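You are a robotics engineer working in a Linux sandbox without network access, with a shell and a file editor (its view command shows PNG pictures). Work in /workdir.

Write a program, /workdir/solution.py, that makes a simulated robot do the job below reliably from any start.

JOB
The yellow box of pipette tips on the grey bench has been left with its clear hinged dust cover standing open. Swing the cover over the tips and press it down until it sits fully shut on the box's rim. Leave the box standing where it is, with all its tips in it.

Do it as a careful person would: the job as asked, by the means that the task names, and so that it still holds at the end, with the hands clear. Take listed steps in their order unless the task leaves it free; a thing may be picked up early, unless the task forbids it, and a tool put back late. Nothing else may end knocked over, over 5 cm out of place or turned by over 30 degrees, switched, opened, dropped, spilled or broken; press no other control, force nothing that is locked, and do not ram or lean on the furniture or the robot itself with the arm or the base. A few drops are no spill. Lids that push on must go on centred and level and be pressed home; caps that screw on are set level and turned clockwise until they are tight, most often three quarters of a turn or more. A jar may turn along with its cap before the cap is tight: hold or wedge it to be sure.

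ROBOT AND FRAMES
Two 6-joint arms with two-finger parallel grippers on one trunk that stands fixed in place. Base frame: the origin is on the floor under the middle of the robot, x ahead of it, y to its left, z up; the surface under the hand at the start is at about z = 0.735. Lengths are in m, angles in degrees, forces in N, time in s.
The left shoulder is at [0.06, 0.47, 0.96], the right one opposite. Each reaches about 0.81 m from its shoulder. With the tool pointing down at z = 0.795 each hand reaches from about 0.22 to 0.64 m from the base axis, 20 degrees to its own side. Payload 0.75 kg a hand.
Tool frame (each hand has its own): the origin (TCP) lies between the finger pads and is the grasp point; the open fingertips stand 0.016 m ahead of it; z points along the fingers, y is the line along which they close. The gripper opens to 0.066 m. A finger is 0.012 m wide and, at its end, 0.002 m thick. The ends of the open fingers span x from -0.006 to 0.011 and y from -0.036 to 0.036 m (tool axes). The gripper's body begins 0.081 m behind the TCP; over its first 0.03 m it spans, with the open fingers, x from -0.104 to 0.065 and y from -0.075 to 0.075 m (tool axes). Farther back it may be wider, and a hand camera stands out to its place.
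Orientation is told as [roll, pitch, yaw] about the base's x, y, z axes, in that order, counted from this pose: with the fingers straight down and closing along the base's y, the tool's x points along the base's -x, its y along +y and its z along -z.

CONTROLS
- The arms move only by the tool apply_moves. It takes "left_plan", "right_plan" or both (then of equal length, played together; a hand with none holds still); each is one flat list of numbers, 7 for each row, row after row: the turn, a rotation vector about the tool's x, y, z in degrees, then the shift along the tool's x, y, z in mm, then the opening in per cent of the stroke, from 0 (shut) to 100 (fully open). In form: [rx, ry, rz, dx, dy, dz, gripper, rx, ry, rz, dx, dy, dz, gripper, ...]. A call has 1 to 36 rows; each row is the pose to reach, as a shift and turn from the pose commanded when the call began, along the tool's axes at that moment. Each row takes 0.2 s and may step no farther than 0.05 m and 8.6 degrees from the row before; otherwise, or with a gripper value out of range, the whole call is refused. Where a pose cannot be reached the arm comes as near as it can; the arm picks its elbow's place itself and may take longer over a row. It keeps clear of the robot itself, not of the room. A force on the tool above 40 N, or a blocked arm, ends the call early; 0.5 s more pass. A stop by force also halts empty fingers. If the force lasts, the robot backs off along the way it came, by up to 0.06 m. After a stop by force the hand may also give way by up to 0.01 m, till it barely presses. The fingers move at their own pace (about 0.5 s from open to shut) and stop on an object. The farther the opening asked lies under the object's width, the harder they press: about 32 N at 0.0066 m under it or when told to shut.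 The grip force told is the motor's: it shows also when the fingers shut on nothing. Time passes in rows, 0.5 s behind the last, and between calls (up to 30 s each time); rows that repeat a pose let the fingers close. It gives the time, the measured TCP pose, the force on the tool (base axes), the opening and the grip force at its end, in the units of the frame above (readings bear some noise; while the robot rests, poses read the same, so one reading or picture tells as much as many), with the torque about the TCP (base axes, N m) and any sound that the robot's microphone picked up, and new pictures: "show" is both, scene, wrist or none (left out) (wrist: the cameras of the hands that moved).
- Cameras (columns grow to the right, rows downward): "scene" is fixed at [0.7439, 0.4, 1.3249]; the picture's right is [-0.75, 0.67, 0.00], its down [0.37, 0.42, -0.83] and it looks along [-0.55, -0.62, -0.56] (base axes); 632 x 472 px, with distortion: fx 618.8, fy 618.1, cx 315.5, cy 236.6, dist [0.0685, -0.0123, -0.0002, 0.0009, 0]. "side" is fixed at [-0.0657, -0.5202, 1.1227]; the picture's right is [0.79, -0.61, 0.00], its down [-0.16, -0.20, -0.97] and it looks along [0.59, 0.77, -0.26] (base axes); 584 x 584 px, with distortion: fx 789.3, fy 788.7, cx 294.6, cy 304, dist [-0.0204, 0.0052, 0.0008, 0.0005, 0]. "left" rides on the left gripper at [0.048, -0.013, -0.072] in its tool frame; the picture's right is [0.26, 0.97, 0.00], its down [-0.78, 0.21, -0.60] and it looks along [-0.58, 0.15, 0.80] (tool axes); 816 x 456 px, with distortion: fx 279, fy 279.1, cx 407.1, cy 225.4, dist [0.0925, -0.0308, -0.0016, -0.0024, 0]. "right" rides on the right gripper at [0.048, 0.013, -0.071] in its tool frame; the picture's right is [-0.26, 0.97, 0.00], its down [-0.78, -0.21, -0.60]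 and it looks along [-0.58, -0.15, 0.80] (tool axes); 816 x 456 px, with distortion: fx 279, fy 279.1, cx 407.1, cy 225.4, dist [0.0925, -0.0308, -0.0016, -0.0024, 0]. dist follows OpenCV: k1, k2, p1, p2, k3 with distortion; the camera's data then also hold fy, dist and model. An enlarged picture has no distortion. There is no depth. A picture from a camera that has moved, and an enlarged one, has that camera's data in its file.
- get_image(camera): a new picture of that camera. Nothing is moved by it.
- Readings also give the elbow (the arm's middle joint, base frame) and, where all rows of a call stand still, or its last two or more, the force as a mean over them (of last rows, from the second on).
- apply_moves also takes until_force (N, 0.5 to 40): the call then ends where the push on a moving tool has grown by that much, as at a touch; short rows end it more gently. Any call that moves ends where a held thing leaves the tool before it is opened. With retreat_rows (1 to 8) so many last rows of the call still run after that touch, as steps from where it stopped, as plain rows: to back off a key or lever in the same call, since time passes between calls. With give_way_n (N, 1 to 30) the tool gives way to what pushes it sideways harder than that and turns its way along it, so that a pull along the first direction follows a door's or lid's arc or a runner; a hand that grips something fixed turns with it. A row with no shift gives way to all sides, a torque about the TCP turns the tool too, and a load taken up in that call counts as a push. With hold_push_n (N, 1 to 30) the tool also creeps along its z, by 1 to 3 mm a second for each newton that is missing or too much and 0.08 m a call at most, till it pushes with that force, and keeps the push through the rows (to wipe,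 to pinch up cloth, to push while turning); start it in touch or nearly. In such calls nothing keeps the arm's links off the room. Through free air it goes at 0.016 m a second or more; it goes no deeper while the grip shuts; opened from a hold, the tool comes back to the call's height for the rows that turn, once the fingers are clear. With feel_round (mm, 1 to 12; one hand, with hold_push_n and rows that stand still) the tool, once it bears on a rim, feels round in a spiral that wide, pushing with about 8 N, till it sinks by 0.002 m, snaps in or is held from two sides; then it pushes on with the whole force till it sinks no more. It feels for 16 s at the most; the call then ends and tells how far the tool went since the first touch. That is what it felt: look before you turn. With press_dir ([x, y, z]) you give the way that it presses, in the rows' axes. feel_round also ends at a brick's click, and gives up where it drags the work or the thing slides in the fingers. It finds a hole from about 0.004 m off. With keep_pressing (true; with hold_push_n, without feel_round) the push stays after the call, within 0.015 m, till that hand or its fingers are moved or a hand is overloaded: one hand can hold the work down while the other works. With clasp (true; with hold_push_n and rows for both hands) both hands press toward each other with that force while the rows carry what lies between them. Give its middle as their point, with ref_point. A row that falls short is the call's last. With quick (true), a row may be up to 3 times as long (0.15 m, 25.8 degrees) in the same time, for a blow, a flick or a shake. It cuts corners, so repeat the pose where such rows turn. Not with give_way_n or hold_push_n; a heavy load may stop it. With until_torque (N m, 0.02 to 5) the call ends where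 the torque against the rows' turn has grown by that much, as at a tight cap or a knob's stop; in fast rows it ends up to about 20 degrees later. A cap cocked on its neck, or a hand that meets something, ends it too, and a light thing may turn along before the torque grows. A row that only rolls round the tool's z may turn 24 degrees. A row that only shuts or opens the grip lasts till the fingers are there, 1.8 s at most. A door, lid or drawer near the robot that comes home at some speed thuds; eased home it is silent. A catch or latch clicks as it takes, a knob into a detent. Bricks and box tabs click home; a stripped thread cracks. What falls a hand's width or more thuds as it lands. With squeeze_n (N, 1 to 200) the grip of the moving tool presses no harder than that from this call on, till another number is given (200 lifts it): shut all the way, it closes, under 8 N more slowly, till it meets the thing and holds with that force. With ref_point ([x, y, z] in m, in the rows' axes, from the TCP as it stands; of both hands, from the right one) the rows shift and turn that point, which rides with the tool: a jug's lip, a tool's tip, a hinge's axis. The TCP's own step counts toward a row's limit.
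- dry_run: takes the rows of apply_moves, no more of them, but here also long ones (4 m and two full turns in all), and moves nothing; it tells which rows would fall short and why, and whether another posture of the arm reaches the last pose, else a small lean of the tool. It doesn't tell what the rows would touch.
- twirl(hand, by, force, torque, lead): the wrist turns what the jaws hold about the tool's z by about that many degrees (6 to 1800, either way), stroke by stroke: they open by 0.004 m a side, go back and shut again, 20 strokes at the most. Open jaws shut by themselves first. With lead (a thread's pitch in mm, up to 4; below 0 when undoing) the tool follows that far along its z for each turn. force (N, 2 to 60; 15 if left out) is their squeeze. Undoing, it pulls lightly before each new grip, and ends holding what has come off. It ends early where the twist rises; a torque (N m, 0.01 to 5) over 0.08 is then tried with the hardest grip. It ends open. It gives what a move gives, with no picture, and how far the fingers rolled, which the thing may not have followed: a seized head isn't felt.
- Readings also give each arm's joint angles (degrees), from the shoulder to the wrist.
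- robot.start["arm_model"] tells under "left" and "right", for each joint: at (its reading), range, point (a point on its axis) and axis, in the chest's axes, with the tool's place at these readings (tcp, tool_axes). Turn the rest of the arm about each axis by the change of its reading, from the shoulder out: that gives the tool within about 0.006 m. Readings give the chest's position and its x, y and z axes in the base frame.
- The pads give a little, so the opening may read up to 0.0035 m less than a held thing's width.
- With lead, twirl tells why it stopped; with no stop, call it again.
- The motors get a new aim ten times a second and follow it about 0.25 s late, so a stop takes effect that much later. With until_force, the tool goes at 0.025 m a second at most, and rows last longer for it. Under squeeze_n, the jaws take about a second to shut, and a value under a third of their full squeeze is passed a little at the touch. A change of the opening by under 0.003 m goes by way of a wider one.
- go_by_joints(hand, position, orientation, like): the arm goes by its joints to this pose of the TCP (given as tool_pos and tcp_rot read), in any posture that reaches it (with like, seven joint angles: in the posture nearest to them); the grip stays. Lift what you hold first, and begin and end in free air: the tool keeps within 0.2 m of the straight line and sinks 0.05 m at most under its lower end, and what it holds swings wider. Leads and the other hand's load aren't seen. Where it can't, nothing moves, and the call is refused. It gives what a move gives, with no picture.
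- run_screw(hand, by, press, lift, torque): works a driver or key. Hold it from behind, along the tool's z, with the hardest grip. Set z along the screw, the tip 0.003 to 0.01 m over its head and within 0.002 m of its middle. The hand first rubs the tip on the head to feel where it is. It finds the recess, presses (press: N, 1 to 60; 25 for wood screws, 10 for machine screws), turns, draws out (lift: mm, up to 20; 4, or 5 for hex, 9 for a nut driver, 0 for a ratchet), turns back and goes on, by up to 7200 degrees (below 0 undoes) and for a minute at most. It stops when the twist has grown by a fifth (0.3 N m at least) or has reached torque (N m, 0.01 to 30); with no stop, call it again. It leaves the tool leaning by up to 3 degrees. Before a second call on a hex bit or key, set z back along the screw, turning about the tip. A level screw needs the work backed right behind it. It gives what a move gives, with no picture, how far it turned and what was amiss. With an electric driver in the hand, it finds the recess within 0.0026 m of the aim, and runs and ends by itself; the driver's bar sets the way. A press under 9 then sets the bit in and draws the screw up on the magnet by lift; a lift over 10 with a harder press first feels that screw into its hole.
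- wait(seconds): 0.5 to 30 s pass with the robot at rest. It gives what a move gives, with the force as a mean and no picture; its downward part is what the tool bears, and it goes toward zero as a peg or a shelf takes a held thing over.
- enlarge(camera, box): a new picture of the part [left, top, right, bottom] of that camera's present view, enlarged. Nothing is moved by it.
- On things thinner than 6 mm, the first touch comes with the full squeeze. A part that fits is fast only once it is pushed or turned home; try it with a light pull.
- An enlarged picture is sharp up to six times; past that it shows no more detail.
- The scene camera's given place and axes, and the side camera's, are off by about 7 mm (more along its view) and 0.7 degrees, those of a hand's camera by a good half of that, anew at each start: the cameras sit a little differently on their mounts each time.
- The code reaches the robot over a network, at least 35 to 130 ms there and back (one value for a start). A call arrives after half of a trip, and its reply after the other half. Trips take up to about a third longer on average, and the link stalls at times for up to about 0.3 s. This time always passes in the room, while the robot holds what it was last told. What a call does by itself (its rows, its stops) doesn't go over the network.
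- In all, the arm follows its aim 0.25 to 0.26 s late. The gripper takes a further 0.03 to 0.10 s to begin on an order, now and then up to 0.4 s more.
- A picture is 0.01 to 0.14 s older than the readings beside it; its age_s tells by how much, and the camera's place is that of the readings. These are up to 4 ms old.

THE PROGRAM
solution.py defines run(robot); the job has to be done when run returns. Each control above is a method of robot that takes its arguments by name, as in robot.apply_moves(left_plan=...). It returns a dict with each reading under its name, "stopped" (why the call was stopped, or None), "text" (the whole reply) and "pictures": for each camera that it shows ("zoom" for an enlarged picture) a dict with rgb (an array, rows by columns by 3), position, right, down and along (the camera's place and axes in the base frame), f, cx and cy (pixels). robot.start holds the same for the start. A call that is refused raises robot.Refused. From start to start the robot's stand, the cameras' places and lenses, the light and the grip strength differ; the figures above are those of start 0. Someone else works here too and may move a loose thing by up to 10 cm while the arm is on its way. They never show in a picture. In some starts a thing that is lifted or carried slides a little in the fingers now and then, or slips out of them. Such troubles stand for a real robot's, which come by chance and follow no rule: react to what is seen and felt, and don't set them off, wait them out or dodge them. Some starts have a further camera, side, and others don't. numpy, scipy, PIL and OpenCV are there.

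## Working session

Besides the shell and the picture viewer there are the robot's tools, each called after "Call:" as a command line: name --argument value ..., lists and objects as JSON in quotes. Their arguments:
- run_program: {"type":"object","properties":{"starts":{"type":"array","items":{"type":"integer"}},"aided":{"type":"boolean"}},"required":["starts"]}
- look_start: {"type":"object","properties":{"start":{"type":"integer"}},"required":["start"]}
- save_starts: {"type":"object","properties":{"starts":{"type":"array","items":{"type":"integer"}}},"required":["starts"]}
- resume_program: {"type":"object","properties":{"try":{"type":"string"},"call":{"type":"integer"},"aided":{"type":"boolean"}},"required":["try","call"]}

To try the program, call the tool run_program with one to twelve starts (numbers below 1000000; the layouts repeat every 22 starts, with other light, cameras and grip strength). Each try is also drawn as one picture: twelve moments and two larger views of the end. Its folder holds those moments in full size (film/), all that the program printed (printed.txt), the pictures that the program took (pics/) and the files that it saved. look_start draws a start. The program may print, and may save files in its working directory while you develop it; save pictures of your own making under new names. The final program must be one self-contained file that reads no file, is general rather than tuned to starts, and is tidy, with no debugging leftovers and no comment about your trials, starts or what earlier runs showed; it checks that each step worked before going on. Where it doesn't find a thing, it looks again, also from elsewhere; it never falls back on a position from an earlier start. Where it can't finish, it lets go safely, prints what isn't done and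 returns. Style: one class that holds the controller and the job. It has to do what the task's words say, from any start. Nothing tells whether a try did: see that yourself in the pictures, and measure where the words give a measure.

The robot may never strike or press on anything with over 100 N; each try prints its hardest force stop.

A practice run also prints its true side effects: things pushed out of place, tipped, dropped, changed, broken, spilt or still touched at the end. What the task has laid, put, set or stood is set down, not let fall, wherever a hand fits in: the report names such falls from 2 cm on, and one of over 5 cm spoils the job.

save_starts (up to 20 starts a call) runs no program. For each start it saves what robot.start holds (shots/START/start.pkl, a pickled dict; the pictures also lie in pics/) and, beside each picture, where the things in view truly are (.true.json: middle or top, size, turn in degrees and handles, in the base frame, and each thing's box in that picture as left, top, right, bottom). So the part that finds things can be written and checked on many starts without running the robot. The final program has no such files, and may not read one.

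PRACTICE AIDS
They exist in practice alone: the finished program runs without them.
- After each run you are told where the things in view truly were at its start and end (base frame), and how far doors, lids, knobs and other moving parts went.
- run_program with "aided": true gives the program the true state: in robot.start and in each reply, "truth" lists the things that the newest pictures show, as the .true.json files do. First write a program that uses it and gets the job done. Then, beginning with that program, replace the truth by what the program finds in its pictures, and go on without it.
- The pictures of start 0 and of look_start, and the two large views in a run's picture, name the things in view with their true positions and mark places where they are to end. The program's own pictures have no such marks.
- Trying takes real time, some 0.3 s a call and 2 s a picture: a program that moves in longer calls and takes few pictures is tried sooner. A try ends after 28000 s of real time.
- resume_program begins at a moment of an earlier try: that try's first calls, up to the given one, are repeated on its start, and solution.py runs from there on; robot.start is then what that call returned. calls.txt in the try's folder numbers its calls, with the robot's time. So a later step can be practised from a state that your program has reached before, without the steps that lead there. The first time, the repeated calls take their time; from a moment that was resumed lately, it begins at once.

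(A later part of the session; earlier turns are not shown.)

Call:
run_program --starts '[0]' --aided true

```text
start 0: the program ran to its end; ended at 23 s after 23 calls; force stops 0; side effects: none; picture: runs/004_start0/film.png
truly, at the start (base frame, m): yellow tip box lid middle [0.507, -0.069, 0.819], turned to 110.5 degrees (shut 0.0, open 125.0); medium pipette tip middle [0.412, -0.043, 0.767], turned -135.0 degrees; medium pipette tip middle [0.418, -0.049, 0.767], turned -135.0 degrees; medium pipette tip middle [0.405, -0.037, 0.767], turned -135.0 degrees; medium pipette tip middle [0.424, -0.056, 0.767], turned -135.0 degrees; medium pipette tip middle [0.399, -0.03, 0.767], turned -135.0 degrees; medium pipette tip middle [0.431, -0.062, 0.767], turned -135.0 degrees; medium pipette tip middle [0.437, -0.069, 0.767], turned -135.0 degrees; medium pipette tip middle [0.443, -0.075, 0.767], turned -135.0 degrees; pipette tip box middle [0.456, -0.018, 0.758], turned -135.0 degrees
truly, at the end (base frame, m): yellow tip box lid middle [0.454, -0.016, 0.795], turned to -0.0 degrees (shut 0.0, open 125.0); medium pipette tip middle [0.429, -0.061, 0.767], turned -136.0 degrees; medium pipette tip middle [0.423, -0.055, 0.767], turned -136.0 degrees; medium pipette tip middle [0.435, -0.068, 0.767], turned -136.0 degrees; medium pipette tip middle [0.416, -0.048, 0.767], turned -136.0 degrees; medium pipette tip middle [0.442, -0.074, 0.767], turned -136.0 degrees; medium pipette tip middle [0.41, -0.042, 0.767], turned -135.0 degrees; medium pipette tip middle [0.404, -0.036, 0.767], turned -136.0 degrees; medium pipette tip middle [0.397, -0.029, 0.767], turned -136.0 degrees; pipette tip box middle [0.455, -0.017, 0.758],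 turned -136.0 degrees; plate lid middle [0.682, 0.032, 0.752], turned -139.0 degrees; cracked plate middle [0.682, 0.032, 0.745], turned -139.0 degrees
truly, parts that move: yellow tip box lid turns from 0 (shut) to 125 (open) degrees: 110.5 at the start, -0 to 110.5 on the way, -0 at the end
0.455, -0.017, 0.758] -136.0 0 
t 16.1 tip [ 0.4446 -0.0031  0.819 ] err [2.1 1.4 7.5] F [0.6, -1.9, 5.2]   lid 12.7 box [0.455, -0.017, 0.758] -136.0 0 
t 16.9 tip [ 0.443  -0.0013  0.8151] err [1.9 1.7 8.1] F [3.6, 0.6, 5.0]   lid 8.7 box [0.455, -0.017, 0.758] -136.0 0 
t 17.7 tip [ 0.4426 -0.0014  0.8108] err [1.6 1.6 7.8] F [2.8, 0.6, 4.4]   lid 4.6 box [0.455, -0.017, 0.758] -136.0 0 
t 18.5 tip [ 0.4418 -0.0015  0.8063] err [0.8 1.5 7.3] F [-2.7, -3.5, 5.0]   lid -0.0 box [0.455, -0.017, 0.758] -135.0 0 ['heard: thud']
t 19.3 tip [ 0.4429 -0.0011  0.806 ] err [ 1.9  1.9 12. ] F [-8.3, -7.4, 9.8]   lid -0.0 box [0.455, -0.017, 0.758] -135.0 0 
t 20.1 tip [0.4454 0.0014 0.8061] err [ 4.4  4.4 19.1] F [-7.3, -7.5, 13.2]   lid -0.0 box [0.455, -0.017, 0.758] -135.0 0 
t 21.1 tip [0.4481 0.0048 0.8058] err [ 7.1  7.9 28.8] F [-6.3, -6.4, 17.1]   lid -0.0 box [0.455, -0.017, 0.758] -136.0 0 
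time_s: 21.1
left_tool_pos: [0.3231, 0.1468, 1.0127]
left_tcp_rot: [0.8, 0.4, -0.1]
left_ft_force: [-1.4, 1.8, -0.5]
left_torque: [-0.11, -0.03, 0.02]
left_finger_gap: 0.0662
left_grasp_force: 0.1
left_joint angles: [51.0, 12.1, 0.0, 83.4, -0.2, 85.4, 50.8]
left_elbow: [0.134, 0.373, 1.2407]
right_tool_pos: [0.4446, -0.0074, 0.8155]
right_tcp_rot: [-1.7, -52.7, 76.0]
right_ft_force: [-6.3, -6.4, 17.1]
right_torque: [-0.13, -0.18, -0.18]
right_finger_gap: 0.0
right_grasp_force: 22.5
right_joint angles: [42.3, 41.7, 0.0, 92.1, 94.4, 24.6, -116.5]
right_elbow: [0.2406, -0.3074, 1.1447]
right joints allow a turn about the tool's z of: [290.0, -60.0]
chest position: [-0.0003, -0.0002, 0.96]
chest axes: [[1.0, 0.0, 0.0002], [0.0, 1.0, 0.0], [-0.0002, 0.0, 1.0]]
t 22.8 tip [ 0.4285 -0.0468  0.8732] err [ -0.6   0.7 -12.3] F [9.7, 10.3, -7.1]   lid -0.0 box [0.455, -0.017, 0.758] -136.0 0 
{'position': array([0.7439, 0.4   , 1.3249]), 'right': array([-0.7452,  0.6669,  0.    ]), 'down': array([ 0.3723,  0.416 , -0.8297]), 'along': array([-0.5533, -0.6182, -0.5583]), 'f': 1627.3, 'cx': 563.1, 'cy': -108.5, 'age_s': 0.033, 'rgb': (472, 632, 3)} ['stopped', 'text', '2.63 times; it has an f, cx and cy of its own', 'truth', 'pictures']
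{'position': array([-0.0657, -0.5202,  1.1227]), 'right': array([ 0.7929, -0.6093,  0.    ]), 'down': array([-0.1571, -0.2045, -0.9662]), 'along': array([ 0.5887,  0.7661, -0.2579]), 'f': 2115.6, 'cx': -122.9, 'cy': -59.0, 'age_s': 0.017, 'rgb': (584, 584, 3)} ['stopped', 'text', '2.68 times; it has an f, cx and cy of its own', 'truth', 'pictures']
```

```bash
cd /workdir; grep '^t ' runs/004_start0/printed.txt; ls runs/004_start0/pics/*.png | xargs -n1 basename | tr '\n' ' '
```

```text
t 3.4 tip [ 0.5433 -0.1079  0.9245] err [-3.8  1.2  3.5] F [-16.6, -5.6, 1.1]   lid 110.5 box [0.456, -0.018, 0.758] -135.0 0 
t 4.8 tip [ 0.5472 -0.1052  0.8319] err [0.1 3.9 5.9] F [0.6, 0.3, 4.2]   lid 110.5 box [0.456, -0.018, 0.758] -135.0 0 
t 6.3 tip [ 0.5186 -0.082   0.8189] err [ -1.4  -0.  -14.2] F [15.3, 7.4, -7.6]   lid 110.2 box [0.456, -0.017, 0.758] -135.0 0 
t 7.3 tip [ 0.5123 -0.0761  0.8267] err [ -0.8  -1.  -13.8] F [14.7, 7.1, -8.6]   lid 104.1 box [0.456, -0.017, 0.758] -135.0 0 
t 8.5 tip [ 0.5003 -0.0632  0.8334] err [ -1.    0.1 -14.6] F [13.4, 6.6, -8.3]   lid 92.2 box [0.456, -0.017, 0.758] -135.0 0 
t 9.7 tip [ 0.4863 -0.053   0.8365] err [ -2.2  -2.4 -14.4] F [15.0, 8.0, -6.8]   lid 78.6 box [0.455, -0.017, 0.758] -136.0 0 
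t 10.9 tip [ 0.4744 -0.0384  0.8355] err [ -1.2  -0.7 -13.6] F [14.5, 8.8, -7.2]   lid 57.9 box [0.455, -0.017, 0.758] -136.0 0 
t 12.1 tip [ 0.4636 -0.0265  0.8333] err [ 0.  -0.9 -9.4] F [11.6, 6.2, -5.1]   lid 41.2 box [0.455, -0.017, 0.758] -136.0 0 
t 13.3 tip [ 0.4543 -0.0155  0.8327] err [ 1.1 -0.4  0.6] F [7.4, 4.3, 1.3]   lid 31.2 box [0.455, -0.017, 0.758] -136.0 0 
t 14.4 tip [ 0.4497 -0.008   0.832 ] err [2.4 1.3 9.1] F [2.7, 1.0, 4.5]   lid 26.8 box [0.455, -0.017, 0.758] -136.0 0 
t 15.3 tip [ 0.4463 -0.0043  0.8241] err [2.2 1.8 8.3] F [1.6, -0.1, 4.3]   lid 17.8 box [0.455, -0.017, 0.758] -136.0 0 
t 16.1 tip [ 0.4446 -0.0031  0.819 ] err [2.1 1.4 7.5] F [0.6, -1.9, 5.2]   lid 12.7 box [0.455, -0.017, 0.758] -136.0 0 
t 16.9 tip [ 0.443  -0.0013  0.8151] err [1.9 1.7 8.1] F [3.6, 0.6, 5.0]   lid 8.7 box [0.455, -0.017, 0.758] -136.0 0 
t 17.7 tip [ 0.4426 -0.0014  0.8108] err [1.6 1.6 7.8] F [2.8, 0.6, 4.4]   lid 4.6 box [0.455, -0.017, 0.758] -136.0 0 
t 18.5 tip [ 0.4418 -0.0015  0.8063] err [0.8 1.5 7.3] F [-2.7, -3.5, 5.0]   lid -0.0 box [0.455, -0.017, 0.758] -135.0 0 ['heard: thud']
t 19.3 tip [ 0.4429 -0.0011  0.806 ] err [ 1.9  1.9 12. ] F [-8.3, -7.4, 9.8]   lid -0.0 box [0.455, -0.017, 0.758] -135.0 0 
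t 20.1 tip [0.4454 0.0014 0.8061] err [ 4.4  4.4 19.1] F [-7.3, -7.5, 13.2]   lid -0.0 box [0.455, -0.017, 0.758] -135.0 0 
t 21.1 tip [0.4481 0.0048 0.8058] err [ 7.1  7.9 28.8] F [-6.3, -6.4, 17.1]   lid -0.0 box [0.455, -0.017, 0.758] -136.0 0 
t 22.8 tip [ 0.4285 -0.0468  0.8732] err [ -0.6   0.7 -12.3] F [9.7, 10.3, -7.1]   lid -0.0 box [0.455, -0.017, 0.758] -136.0 0 
000_left.png 000_right.png 000_scene.png 000_side.png 001_zoom.png 002_zoom.png 003_right.png 003_scene.png 004_right.png 004_scene.png 005_right.png 005_scene.png 006_right.png 006_scene.png 007_right.png 007_scene.png 008_right.png 008_scene.png 009_right.png 009_scene.png 010_right.png 010_scene.png 011_right.png 011_scene.png 012_right.png 012_scene.png 013_right.png 013_scene.png 014_right.png 014_scene.png 015_right.png 015_scene.png 016_scene.png 017_scene.png 018_scene.png 019_scene.png 020_scene.png 021_right.png 021_scene.png 022_zoom.png 023_zoom.png 
```

View /workdir/runs/004_start0/film.png

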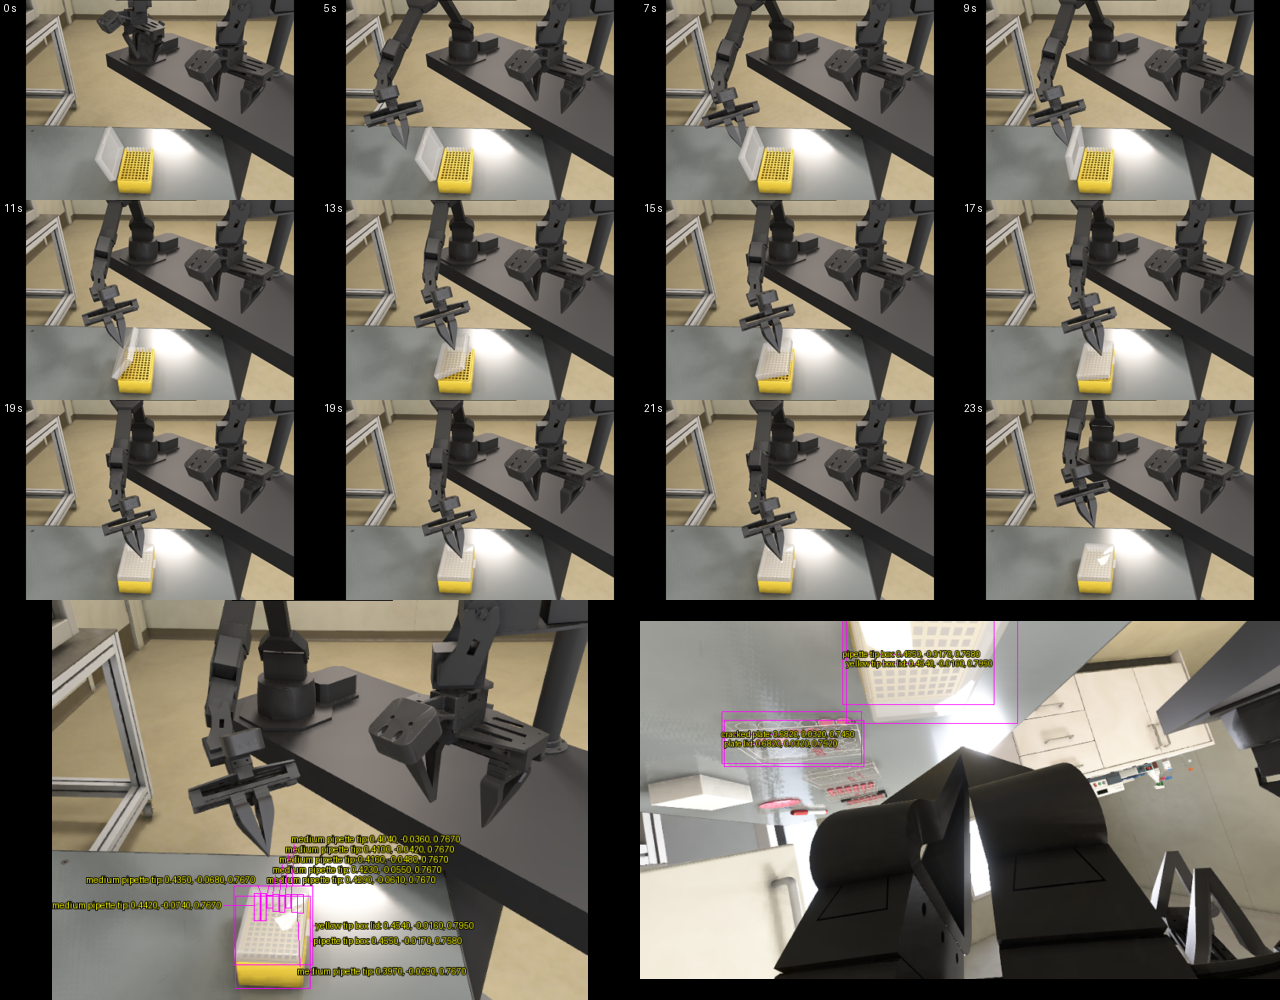

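```bash
cd /workdir; cat > mont.py <<'E'
import sys,cv2,numpy as np
out,cols,w,h=sys.argv[1],int(sys.argv[2]),int(sys.argv[3]),int(sys.argv[4])
ims=[]
for f in sys.argv[5:]:
    im=cv2.imread(f); k=min(w/im.shape[1],h/im.shape[0]); im=cv2.resize(im,None,fx=k,fy=k,interpolation=cv2.INTER_AREA if k<1 else cv2.INTER_CUBIC)
    c=np.zeros((h,w,3),np.uint8); c[:im.shape[0],:im.shape[1]]=im[:h,:w]
    p=f.split('/'); cv2.putText(c,(p[1] if len(p)>2 else '')+' '+p[-1][:-4],(3,14),0,0.45,(0,0,255),1); ims.append(c)
while len(ims)%cols: ims.append(np.zeros_like(ims[0]))
cv2.imwrite(out,np.vstack([np.hstack(ims[i:i+cols]) for i in range(0,len(ims),cols)]))
E
P=runs/004_start0/pics; python3 mont.py m.png 2 700 560 $P/001_zoom.png $P/002_zoom.png $P/022_zoom.png $P/023_zoom.png; python3 mont.py m2.png 3 544 304 $P/00{3,4,5,7,9}_right.png $P/01{1,3,5}_right.png $P/021_right.png
```

```text
(no output)
```

View /workdir/m.png

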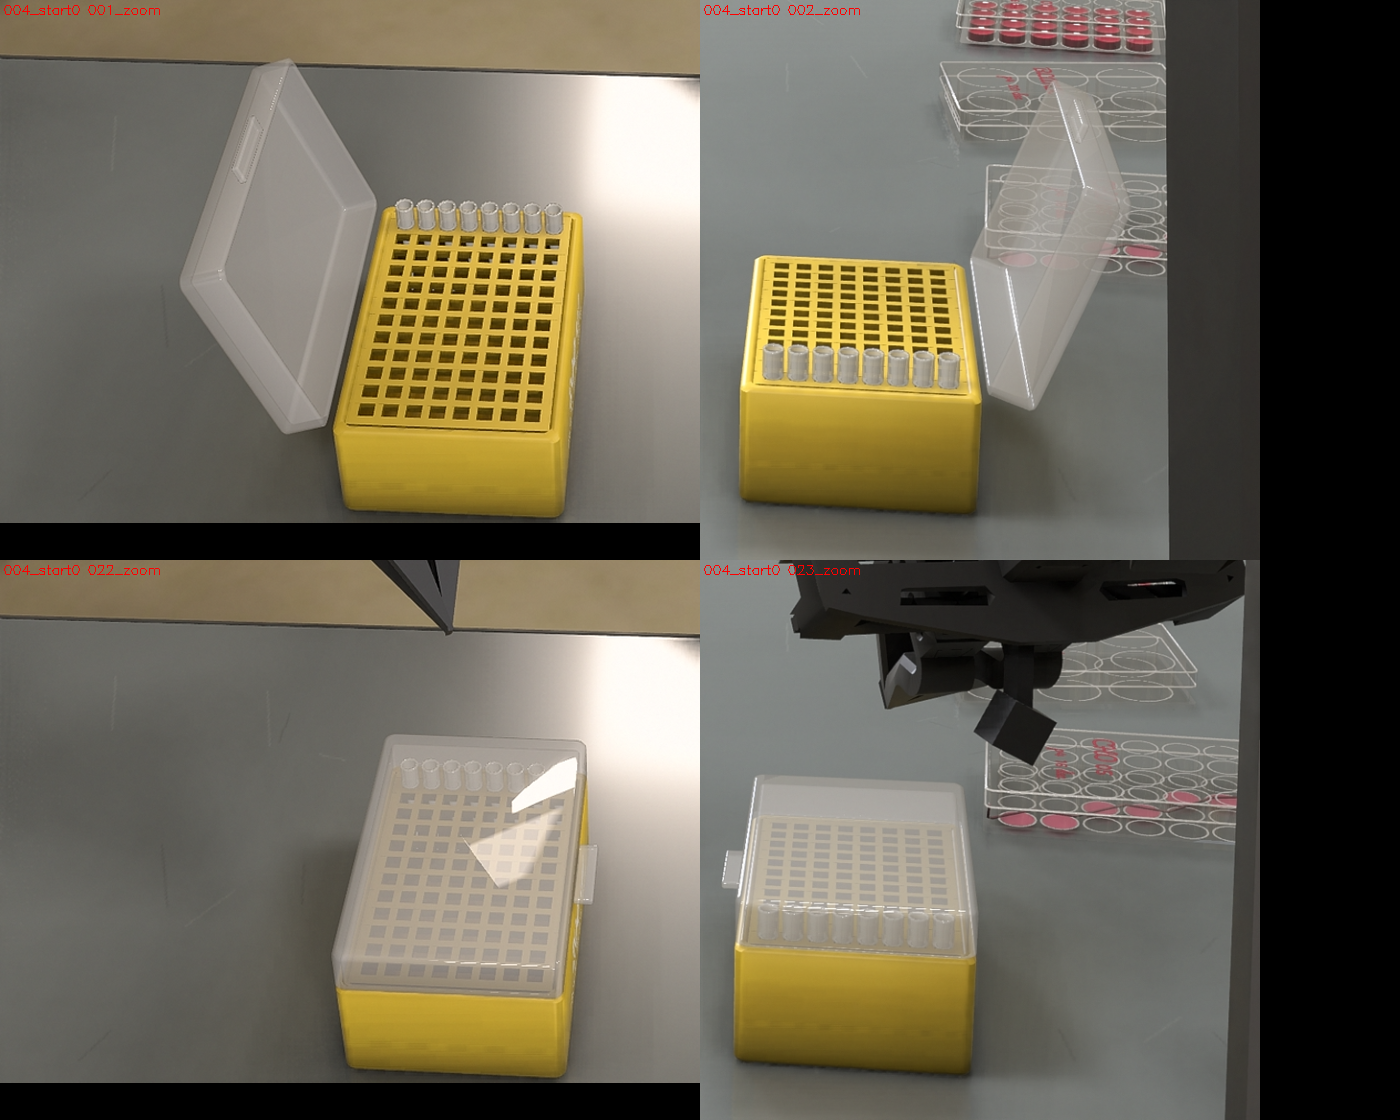

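View /workdir/m2.png

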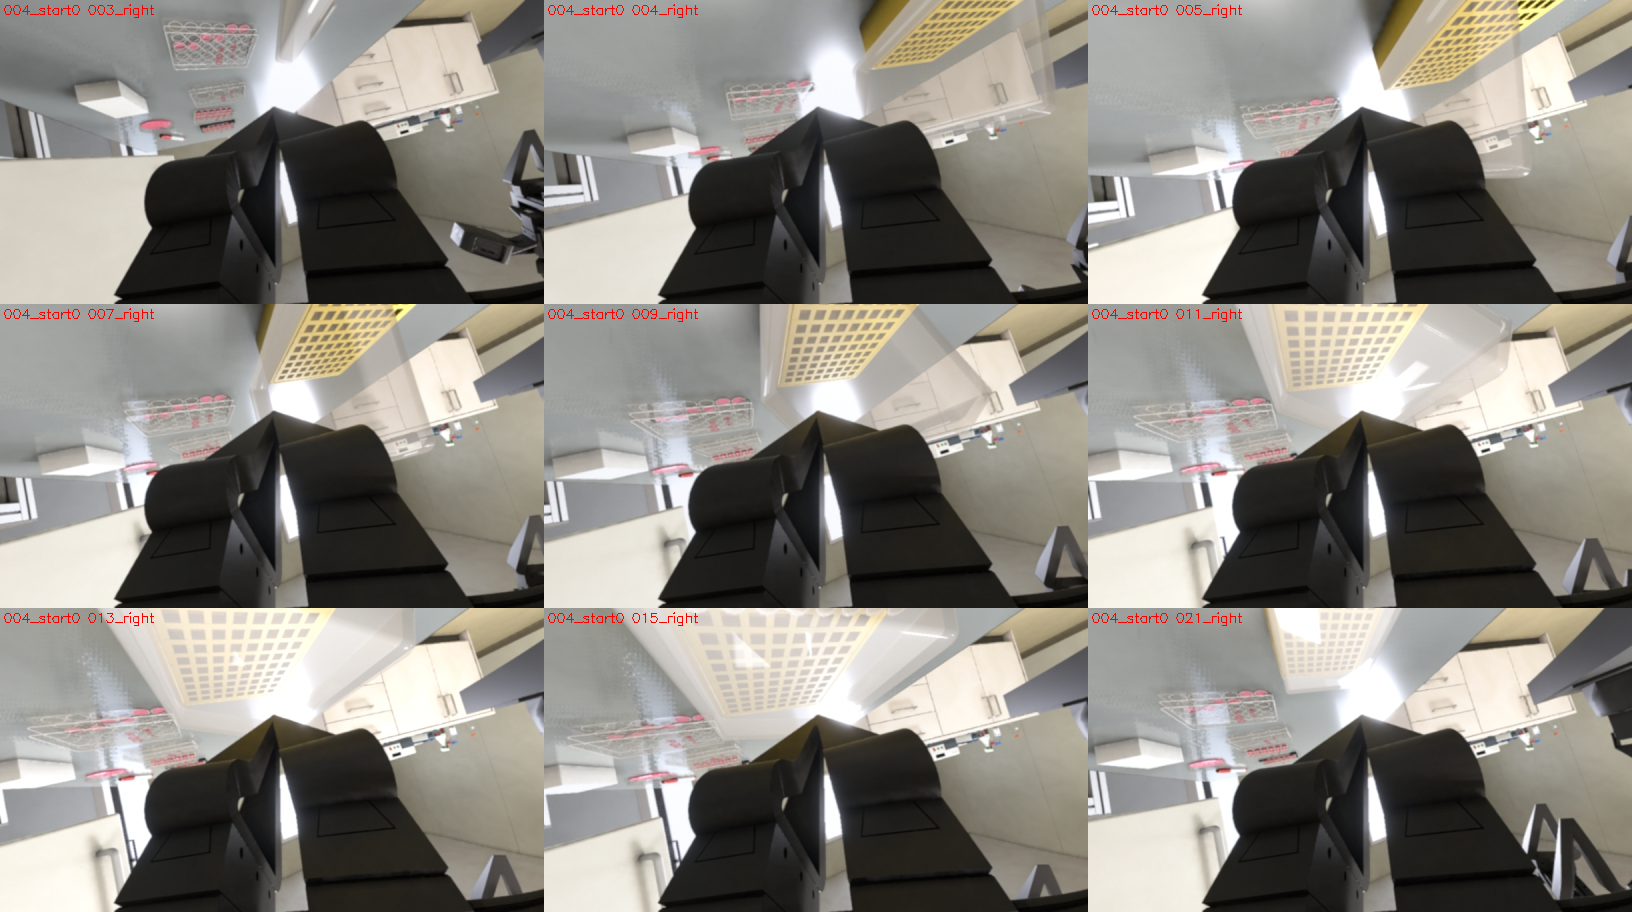

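```bash
cd /workdir; cat > camerr.py <<'E'
import json,pickle,numpy as np,cv2,itertools
def proj(p,X):
    R=np.array([p['right'],p['down'],p['along']]); d=(np.array(X)-p['position'])@R.T
    K=np.array([[p['f'],0,p['cx']],[0,p.get('fy',p['f']),p['cy']],[0,0,1]])
    return cv2.projectPoints(d,np.zeros(3),np.zeros(3),K,np.array(p.get('dist',np.zeros(5)),float))[0][:,0]
models=set()
for i in range(40):
    s=pickle.load(open(f'shots/{i}/start.pkl','rb')); o=f'{i:2d}'
    for cam in ('scene','side','left','right'):
        p=s['pictures'][cam]; models.add(p['model'])
        t=[x for x in json.load(open(f'shots/{i}/pics/000_{cam}.true.json'))['things'] if x['name']=='pipette tip box']
        o+=f" |{p['rgb'].shape[1]}x{p['rgb'].shape[0]} f{p['f']:.0f}"
        if not t: o+=' -'; continue
        t=t[0]; a=np.radians(t['yaw']); Rz=np.array([[np.cos(a),-np.sin(a),0],[np.sin(a),np.cos(a),0],[0,0,1]])
        C=np.array(list(itertools.product((-.5,.5),repeat=3)))*t['size']@Rz.T+t['centre']
        uv=proj(p,C); b=np.r_[uv.min(0),uv.max(0)]; e=np.array(t['box'])-b
        k=np.linalg.norm(p['position']-t['centre'])/p['f']*1000
        o+=f" {(e[0]+e[2])/2*k:4.0f},{(e[1]+e[3])/2*k:3.0f}"
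    if i<24: print(o, np.round(s['pictures']['left']['dist'][:2],2))
print(models)
E
python3 camerr.py
```

```text
 0 |632x472 f619    1,  4 |584x584 f789   -1, -0 |816x456 f279  -39,-41 |816x456 f279    2,-19 [ 0.09 -0.03]
 1 |632x472 f619   -1, -5 |584x584 f789    1,  4 |816x456 f279   26, 16 |816x456 f279  -16,-10 [ 0.09 -0.03]
 2 |632x472 f619    5, -4 |584x584 f789   11,-10 |816x456 f279   -4,-15 |816x456 f279  -60, -0 [ 0.09 -0.03]
 3 |632x472 f619   10, 14 |584x584 f789   -5,  0 |816x456 f279  -10,-37 |816x456 f279  -10,-35 [ 0.09 -0.03]
 4 |632x472 f619   -3, -1 |584x584 f789   -0, -4 |816x456 f279    4,-25 |816x456 f279    5,-46 [ 0.09 -0.03]
 5 |632x472 f619  -15,  4 |584x584 f789    0, -6 |816x456 f279  -15, -3 |816x456 f279   44,-39 [ 0.09 -0.03]
 6 |632x472 f619    5,  4 |584x584 f789    1, -5 |816x456 f279   56, 39 |816x456 f279  -53, 23 [ 0.09 -0.03]
 7 |632x472 f619    2, -7 |584x584 f789    5, -9 |816x456 f279   -6,-12 |816x456 f279   -1,-15 [ 0.09 -0.03]
 8 |632x472 f619  -16, -3 |584x584 f789   -7, -3 |816x456 f279   -6,  1 |816x456 f279  -23,-13 [ 0.09 -0.03]
 9 |632x472 f619   -8,  2 |584x584 f789   -3,  1 |816x456 f279    1,  3 |816x456 f279   11,-36 [ 0.09 -0.03]
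10 |632x472 f619  -10,-10 |584x584 f789  -12,-10 |816x456 f279   -0,-14 |816x456 f279  -29,  8 [ 0.09 -0.03]Traceback (most recent call last):
  File "/workdir/camerr.py", line 16, in <module>
    uv=proj(p,C); b=np.r_[uv.min(0),uv.max(0)]; e=np.array(t['box'])-b
                                                           ~^^^^^^^
KeyError: 'box'
```

```bash
cd /workdir; cat > collect.py <<'E'
import numpy as np, cv2, pickle, time
from scipy.spatial.transform import Rotation as Rot
R0=np.diag([-1.,1,-1]); up=np.array([0,0,1.])
def rotm(rpy): return Rot.from_euler('xyz',rpy,degrees=True).as_matrix()@R0
def unit(v): return v/np.linalg.norm(v)
def proj(p,X):
    d=np.array(X)-p['position']; x=d@p['right']/(d@p['along']); y=d@p['down']/(d@p['along'])
    return p['cx']+p['f']*x,p['cy']+p['f']*y
class J:
    def __init__(s,robot):
        s.r=robot; s.last=robot.start; s.th={}; s.note(robot.start)
        s.R={h:rotm(s.last[h+'_tcp_rot']) for h in ('left','right')}; s.p={h:np.array(s.last[h+'_tool_pos']) for h in s.R}; s.g={h:100 for h in s.R}
        s.data=[]
    def note(s,l):
        for t in l.get('truth',[]): s.th[t['name']]=t
    def path(s,h,pts,R=None,g=None,step=0.03,**kw):
        R=s.R[h] if R is None else R
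        if g is not None: s.g[h]=g
        rv=Rot.from_matrix(s.R[h].T@R).as_rotvec(degrees=True)
        P=[];q=s.p[h]
        for p in pts:
            p=np.array(p,float)-0.016*R[:,2]
            n=max(1,int(np.ceil(np.linalg.norm(p-q)/step)), int(np.ceil(np.linalg.norm(rv)/8/len(pts))))
            P+=[q+(p-q)*(i+1)/n for i in range(n)]; q=p
        rows=[]
        for i,p in enumerate(P):
            rows+=list(rv*(i+1)/len(P))+list(s.R[h].T@(p-s.p[h])*1000)+[s.g[h]]
        s.last=s.r.apply_moves(**{h+'_plan':[float(x) for x in rows]},**kw)
        s.p[h]=q; s.R[h]=R; s.note(s.last)
        s.log(h)
    def log(s,h):
        l=s.last
        Rm=rotm(l[h+'_tcp_rot'])
        tip=np.array(l[h+'_tool_pos'])+0.016*Rm[:,2]
        b=s.th['pipette tip box']
        snd=[x for x in l['text'].split('\n') if not x.startswith(('left','right','chest','time'))]
        print('t',l['time_s'],h[0],'tip',np.round(tip,3),'err',np.round((tip-s.p[h]-0.016*s.R[h][:,2])*1000),'F',np.round(l[h+'_ft_force']),'q',np.round(np.delete(l[h+'_joint angles'],2)).astype(int),l['stopped'] or '',b['centre'][:2],b['yaw'],s.th['yellow tip box lid']['now'],snd or '')
    def frame(s):
        c=np.array(s.th['pipette tip box']['centre']); a=np.radians(s.th['pipette tip box']['yaw'])
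        ax=-np.array([np.cos(a),np.sin(a),0]); f=np.cross(up,ax)
        return c,c-0.044*f+0.023*up,f,ax
    def snap(s,tag,cams=('scene','side','left')):
        for cam in cams:
            if cam not in s.r.start['pictures']: continue
            r=s.r.get_image(camera=cam); s.note(r); p=r['pictures'][cam]
            c,pv,f,ax=s.frame()
            u,v=proj(p,c+up*0.04); k=p['f']*(0.125 if cam!='left' else 0.15)/np.linalg.norm(c-p['position'])
            H,W=p['rgb'].shape[:2]
            try: z=s.r.enlarge(camera=cam,box=[int(max(0,u-k)),int(max(0,v-k)),int(min(W,u+k)),int(min(H,v+k))])['pictures']['zoom']
            except s.r.Refused as e: print(e); z=None
            for q in (p,z):
                if q: q['rgb']=cv2.imencode('.png',q['rgb'])[1]
            s.data.append(dict(tag=tag,cam=cam,full=p,zoom=z,box=dict(s.th['pipette tip box']),lid=dict(s.th['yellow tip box lid'])))
def run(robot):
    j=J(robot); rng=np.random.default_rng(int(abs(robot.start['left_tool_pos'][0])*1e4))
    c,pv,f,ax=j.frame()
    p=robot.start['pictures']['left']; Rt=j.R['left']
    cp=Rt.T@(p['position']-j.p['left']); Rc=Rt.T@np.c_[p['right'],p['down'],p['along']]
    az,el,dist=np.radians(25),np.radians(35),0.27
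    d=-(np.cos(el)*(np.cos(az)*f+np.sin(az)*ax)+np.sin(el)*up)
    b=np.radians(20); right=unit(np.cross(up,d)); dn=np.cross(d,right)
    along=np.cos(b)*d+np.sin(b)*dn; Rw=np.c_[right,np.cross(along,right),along]@Rc.T
    j.path('left',[c+up*0.02-d*dist-Rw@cp+0.016*Rw[:,2]],Rw,show='scene')
    j.snap('open')
    c,pv,f,ax=j.frame()
    t,a=np.radians([48,30])
    z=np.sin(t)*(np.cos(a)*ax+np.sin(a)*f)-np.cos(t)*up
    x=unit(np.cross(up,z));R=np.c_[x,np.cross(z,x),z]
    j.path('right',[pv-f*0.085+up*0.14],R,g=0,show='scene')
    j.snap('hover')
    c2=j.frame()[0]
    if np.linalg.norm(c2-c)>0.005:
        c,pv,f,ax=j.frame(); j.path('right',[pv-f*0.085+up*0.14],R,g=0,show='scene')
    j.path('right',[pv-f*0.085+up*0.045],R,show='scene')
    j.snap('behind')
    def tip(th,u=0.065,h=0.026):
        th=np.radians(th)
        return pv-ax*0.008+f*(u*np.cos(th)-h*np.sin(th))+up*(u*np.sin(th)+h*np.cos(th))
    a1=rng.uniform(30,90)
    j.path('right',[tip(a) for a in np.linspace(110,a1,10)],R,step=0.008,show='scene')
    j.snap('mid')
    j.path('right',[tip(a) for a in np.linspace(a1,12,10)],R,step=0.008,show='scene')
    d=0
    for goal in (rng.uniform(8,15),rng.uniform(2.5,6)):
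        while j.th['yellow tip box lid']['now']>goal and d<0.03:
            d+=0.002; j.path('right',[tip(12)-up*d],step=0.001,show='scene')
        j.path('right',[tip(12)+up*0.05-z*0.06],show='scene')
        j.snap('ajar')
        j.path('right',[tip(12)+up*0.02,tip(12)-up*d],step=0.01,show='scene')
    for k in range(7):
        d+=0.004; j.path('right',[tip(12)-up*d],step=0.001,show='scene')
    j.path('right',[tip(12)+up*0.03,tip(12)+up*0.06-z*0.08],show='scene')
    j.snap('shut')
    pickle.dump(j.data,open('data.pkl','wb'))
E
cp collect.py solution.py
```

```text
(no output)
```

Call:
run_program --starts '[1]' --aided true

```text
start 1: the program ran to its end; ended at 54 s after 69 calls; force stops 0; side effects: none; picture: runs/005_start1/film.png
truly, at the start (base frame, m): yellow tip box lid middle [0.472, 0.037, 0.819], turned to 110.5 degrees (shut 0.0, open 125.0); medium pipette tip middle [0.408, 0.031, 0.767], turned -135.0 degrees; medium pipette tip middle [0.402, 0.037, 0.767], turned -135.0 degrees; medium pipette tip middle [0.395, 0.044, 0.767], turned -135.0 degrees; medium pipette tip middle [0.389, 0.05, 0.767], turned -135.0 degrees; medium pipette tip middle [0.383, 0.057, 0.767], turned -135.0 degrees; medium pipette tip middle [0.376, 0.063, 0.767], turned -135.0 degrees; medium pipette tip middle [0.37, 0.069, 0.767], turned -135.0 degrees; medium pipette tip middle [0.363, 0.076, 0.767], turned -135.0 degrees; pipette tip box middle [0.421, 0.088, 0.758], turned -135.0 degrees; plate lid middle [0.647, 0.138, 0.752], turned -139.0 degrees; cracked plate middle [0.647, 0.138, 0.745], turned -139.0 degrees
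truly, at the end (base frame, m): yellow tip box lid middle [0.402, 0.104, 0.795], turned to -0.0 degrees (shut 0.0, open 125.0); medium pipette tip middle [0.383, 0.049, 0.767], turned -142.0 degrees; medium pipette tip middle [0.378, 0.056, 0.767], turned -142.0 degrees; medium pipette tip middle [0.372, 0.063, 0.767], turned -142.0 degrees; medium pipette tip middle [0.367, 0.07, 0.767], turned -142.0 degrees; medium pipette tip middle [0.361, 0.077, 0.767], turned -142.0 degrees; medium pipette tip middle [0.356, 0.084, 0.767], turned -142.0 degrees; medium pipette tip middle [0.35, 0.091, 0.767], turned -142.0 degrees; medium pipette tip middle [0.344, 0.098, 0.767], turned -142.0 degrees; pipette tip box middle [0.403, 0.103, 0.758], turned -142.0 degrees; plate lid middle [0.647, 0.138, 0.752], turned -139.0 degrees; cracked plate middle [0.647, 0.138, 0.745], turned -139.0 degrees; plate lid middle [0.764, 0.269, 0.752], turned -130.0 degrees; six-well plate middle [0.764, 0.269, 0.745], turned -130.0 degrees
truly, parts that move: yellow tip box lid turns from 0 (shut) to 125 (open) degrees: 110.5 at the start, 0 to 110.5 on the way, -0 at the end
142.0 32.8 
t 19.5 r tip [0.405 0.092 0.822] err [ 0. -0.  6.] F [ -8. -12.   7.] q [53 46 77 56 20 20]  [0.402, 0.108] -142.0 30.2 
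t 20.6 r tip [0.405 0.093 0.82 ] err [0. 0. 6.] F [-7. -9.  7.] q [53 46 77 57 20 20]  [0.402, 0.108] -142.0 28.4 
t 21.9 r tip [0.406 0.093 0.82 ] err [1. 1. 8.] F [-2. -4.  5.] q [53 46 77 58 19 19]  [0.402, 0.108] -142.0 27.4 
t 23.0 r tip [0.406 0.093 0.819] err [0. 1. 9.] F [-5. -7.  7.] q [53 46 77 58 19 19]  [0.402, 0.108] -142.0 26.7 
t 24.2 r tip [0.406 0.093 0.816] err [0. 1. 9.] F [-4. -7.  6.] q [53 46 77 58 19 18]  [0.402, 0.108] -142.0 24.0 
t 25.4 r tip [0.406 0.094 0.815] err [0. 1. 9.] F [-4. -6.  6.] q [53 46 77 59 19 17]  [0.402, 0.108] -142.0 21.7 
t 26.6 r tip [0.406 0.093 0.812] err [0. 1. 8.] F [-4. -6.  6.] q [53 47 77 60 19 17]  [0.402, 0.108] -142.0 18.8 
t 27.8 r tip [0.406 0.093 0.811] err [0. 1. 9.] F [-3. -5.  7.] q [53 47 77 60 19 16]  [0.402, 0.108] -142.0 16.2 
t 29.0 r tip [0.406 0.093 0.808] err [1. 1. 8.] F [-4. -7.  6.] q [53 47 77 61 19 16]  [0.402, 0.108] -142.0 12.4 
t 30.4 r tip [0.392 0.052 0.897] err [ -2.   3. -13.] F [10. 12. -6.] q [52 31 87 47 24 30]  [0.402, 0.103] -142.0 0.0 ['heard: thud']
t 34.5 r tip [0.406 0.092 0.806] err [ 1. -0.  6.] F [-6. -9.  7.] q [53 47 77 61 19 16]  [0.402, 0.103] -142.0 0.0 
t 35.9 r tip [0.393 0.052 0.897] err [ -1.   3. -13.] F [10. 13. -7.] q [52 31 87 47 24 30]  [0.402, 0.103] -142.0 0.0 
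t 40.0 r tip [0.406 0.091 0.807] err [ 0. -1.  7.] F [-5. -7.  6.] q [53 47 78 61 19 15]  [0.402, 0.103] -142.0 0.0 
t 41.6 r tip [0.405 0.092 0.803] err [ 0. -0.  8.] F [-4. -7.  7.] q [53 48 78 62 18 14]  [0.402, 0.103] -142.0 0.0 
t 43.2 r tip [0.406 0.092 0.8  ] err [ 0. -0.  8.] F [ -7. -11.   8.] q [53 48 77 63 18 13]  [0.402, 0.103] -142.0 -0.0 
t 44.8 r tip [0.406 0.093 0.8  ] err [ 1.  1. 12.] F [ -8. -10.  10.] q [53 48 77 65 18 12]  [0.402, 0.103] -142.0 -0.0 
t 46.4 r tip [0.407 0.094 0.8  ] err [ 2.  2. 16.] F [ -7. -10.  11.] q [53 48 77 66 18 11]  [0.402, 0.103] -142.0 -0.0 
t 48.0 r tip [0.408 0.096 0.8  ] err [ 3.  4. 20.] F [-6. -7. 12.] q [53 49 77 67 18 10]  [0.402, 0.103] -142.0 -0.0 
t 49.6 r tip [0.409 0.097 0.8  ] err [ 3.  5. 24.] F [ -7. -11.  15.] q [53 49 76 68 18  9]  [0.402, 0.103] -142.0 -0.0 
t 51.2 r tip [0.409 0.099 0.8  ] err [ 4.  6. 28.] F [-4. -8. 15.] q [53 49 76 69 18  7]  [0.403, 0.105] -142.0 -0.0 
t 53.2 r tip [0.389 0.038 0.923] err [ -1.   3. -11.] F [ 9. 13. -5.] q [51 27 89 44 26 32]  [0.403, 0.103] -142.0 -0.0
```

```bash
cd /workdir; head -9 runs/005_start1/printed.txt; ls runs/005_start1/pics/*.png | xargs -n1 basename | head -44| tr '\n' ' '
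```

```text
t 3.1 l tip [0.379 0.204 0.902] err [ 1. -3.  8.] F [ 2. -2.  6.] q [  27    2  127   53   32 -100]  [0.421, 0.088] -135.0 110.5 
t 5.8 r tip [ 0.51  -0.004  0.926] err [-2. -1.  5.] F [-10.  -8.   1.] q [37 37 70 45 41 25]  [0.421, 0.088] -135.0 110.5 
t 7.9 r tip [ 0.514 -0.     0.837] err [ 2.  3. 11.] F [3. 1. 5.] q [37 46 74 59 33  8]  [0.421, 0.088] -135.0 110.5 
t 13.8 r tip [0.427 0.067 0.835] err [ -0.  -3. -11.] F [-1. -1. -3.] q [49 43 78 53 24 21]  [0.402, 0.108] -142.0 70.0 
t 17.1 r tip [0.406 0.091 0.827] err [ 0. -2.  7.] F [ -8. -12.   6.] q [53 45 78 55 20 22]  [0.402, 0.108] -142.0 35.9 
t 18.3 r tip [0.405 0.092 0.824] err [ 0. -1.  6.] F [ -8. -11.   6.] q [53 45 77 56 20 21]  [0.402, 0.108] -142.0 32.8 
t 19.5 r tip [0.405 0.092 0.822] err [ 0. -0.  6.] F [ -8. -12.   7.] q [53 46 77 56 20 20]  [0.402, 0.108] -142.0 30.2 
t 20.6 r tip [0.405 0.093 0.82 ] err [0. 0. 6.] F [-7. -9.  7.] q [53 46 77 57 20 20]  [0.402, 0.108] -142.0 28.4 
t 21.9 r tip [0.406 0.093 0.82 ] err [1. 1. 8.] F [-2. -4.  5.] q [53 46 77 58 19 19]  [0.402, 0.108] -142.0 27.4 
000_left.png 000_right.png 000_scene.png 000_side.png 001_scene.png 002_scene.png 003_zoom.png 004_side.png 005_zoom.png 006_left.png 007_zoom.png 008_scene.png 009_scene.png 010_zoom.png 011_side.png 012_zoom.png 013_left.png 014_zoom.png 015_scene.png 016_scene.png 017_zoom.png 018_side.png 019_zoom.png 020_left.png 021_zoom.png 022_scene.png 023_scene.png 024_zoom.png 025_side.png 026_zoom.png 027_left.png 028_zoom.png 029_scene.png 030_scene.png 031_scene.png 032_scene.png 033_scene.png 034_scene.png 035_scene.png 036_scene.png 037_scene.png 038_scene.png 039_scene.png 040_scene.png xargs: basename: terminated by signal 13
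```

View /workdir/runs/005_start1/film.png

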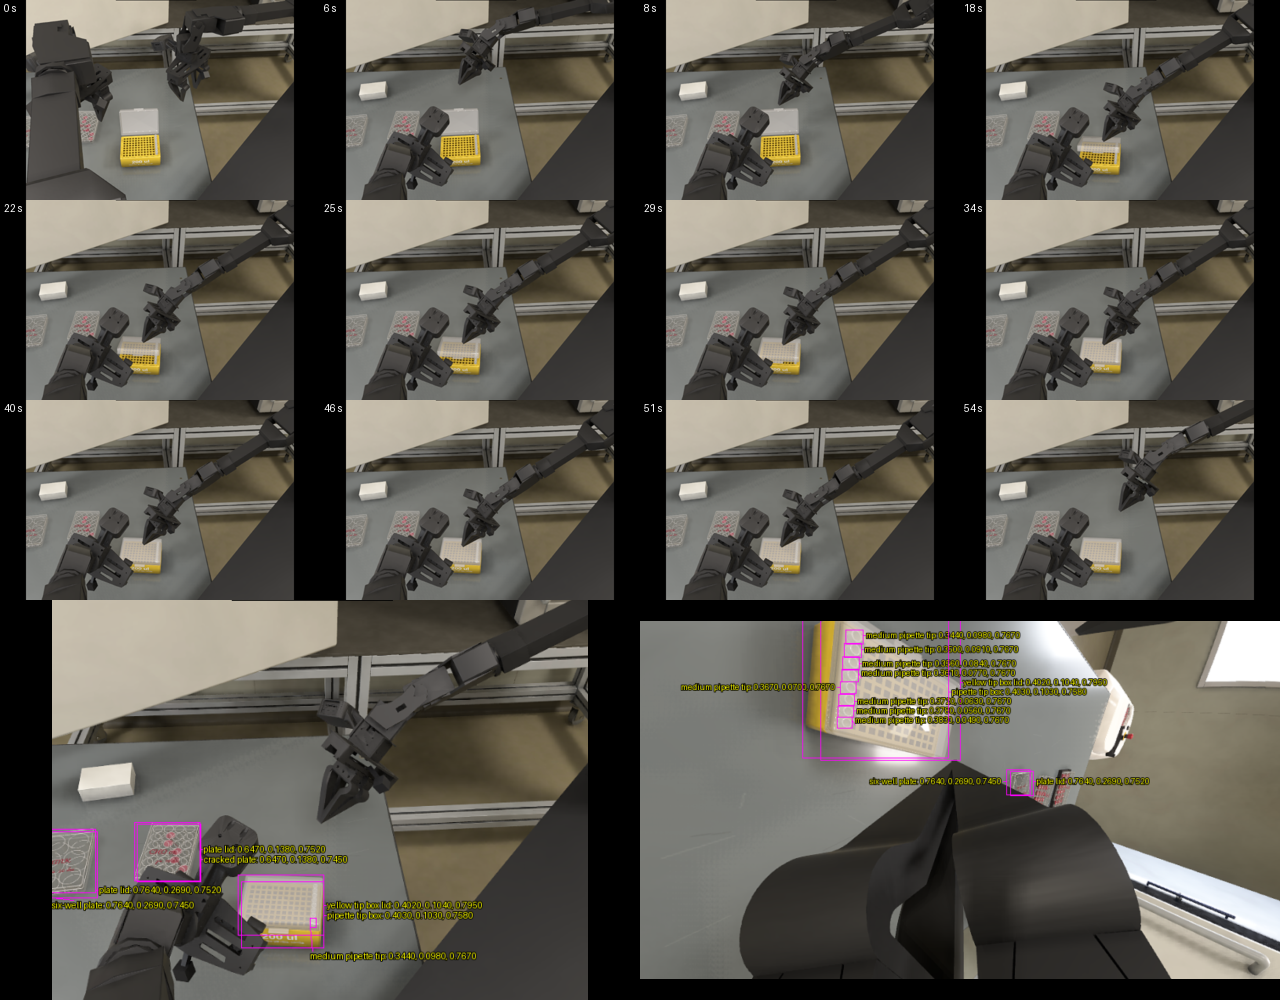

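```bash
cd /workdir; sed '/^def run/,$d' collect.py > head2.py; cp head2.py solution.py; cat >> solution.py <<'E'
def ori(f,ax,lean,az,roll=90):
    t,a=np.radians([lean,az])
    z=np.sin(t)*(np.cos(a)*ax+np.sin(a)*f)-np.cos(t)*up
    y=unit(np.cross(up,z))
    return np.c_[np.cross(y,z),y,z]@Rot.from_euler('z',roll,degrees=True).as_matrix()
def run(robot):
    j=J(robot); j.log=lambda h:None; h='right'
    def lid(): return j.th['yellow tip box lid']['now']
    def tipz(): return (np.array(j.last[h+'_tool_pos'])+0.016*rotm(j.last[h+'_tcp_rot'])[:,2])
    for lean,az,u,step,lift,off in [(38,0,.065,.004,.013,.015),(38,0,.065,.012,.013,.015),(38,0,.065,.004,0,.015),(48,30,.075,.004,.013,0),(48,30,.065,.004,.013,0),(48,30,.055,.004,.013,0),(48,30,.065,.012,.013,0),(48,30,.065,.0015,.013,0)]:
        c,pv,f,ax=j.frame(); R=ori(f,ax,lean,az)
        def tip(th,u=u,hh=0.026):
            th=np.radians(th)
            return pv+ax*off+f*(u*np.cos(th)-hh*np.sin(th))+up*(u*np.sin(th)+hh*np.cos(th))
        s=tip(125,hh=0.04)
        j.path(h,[np.r_[s[:2],0.92]],R,g=0); j.path(h,[s-up*0.012,s+up*lift],show='scene')
        o=f'lean {lean} az {az} u {u} step {step} lift {lift} lid {lid()} |'
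        a0=120
        for a in (105,95,85,70,55):
            j.path(h,[tip(a)+up*lift],step=step,show='scene')
            b=j.th['pipette tip box']; d=np.array(b['centre'])-c; t=tipz()-pv
            o+=f" [{lid():.0f} slip {d@f*1000:.0f} tilt {b['tilt']} tip {t@f*1000:.0f},{t[2]*1000:.0f}]"
            if lid()<68: break
        print(o,j.th['pipette tip box']['yaw'])
        j.path(h,[j.p[h]+0.016*R[:,2]-f*0.02+up*0.03,np.r_[tipz()[:2],0.93]])
        c,pv,f,ax=j.frame(); R=ori(f,ax,38,0)
        j.path(h,[pv+f*0.075+up*0.14+ax*.01],R); j.path(h,[pv+f*0.075+up*0.06+ax*.01],show='scene')
        x=0.075
        while lid()<108 and x>-0.05:
            x-=0.012 if lid()<95 else 0.004
            j.path(h,[pv+f*x+up*0.072+ax*.01],step=.004,show='scene')
        print('   reopened',lid(),np.round((j.frame()[0]-c)*1000))
        j.path(h,[pv+f*(x+.02)+up*0.08+ax*.01,pv+f*(x+.02)+up*0.15+ax*.01],show='scene')
E
```

```text
(no output)
```

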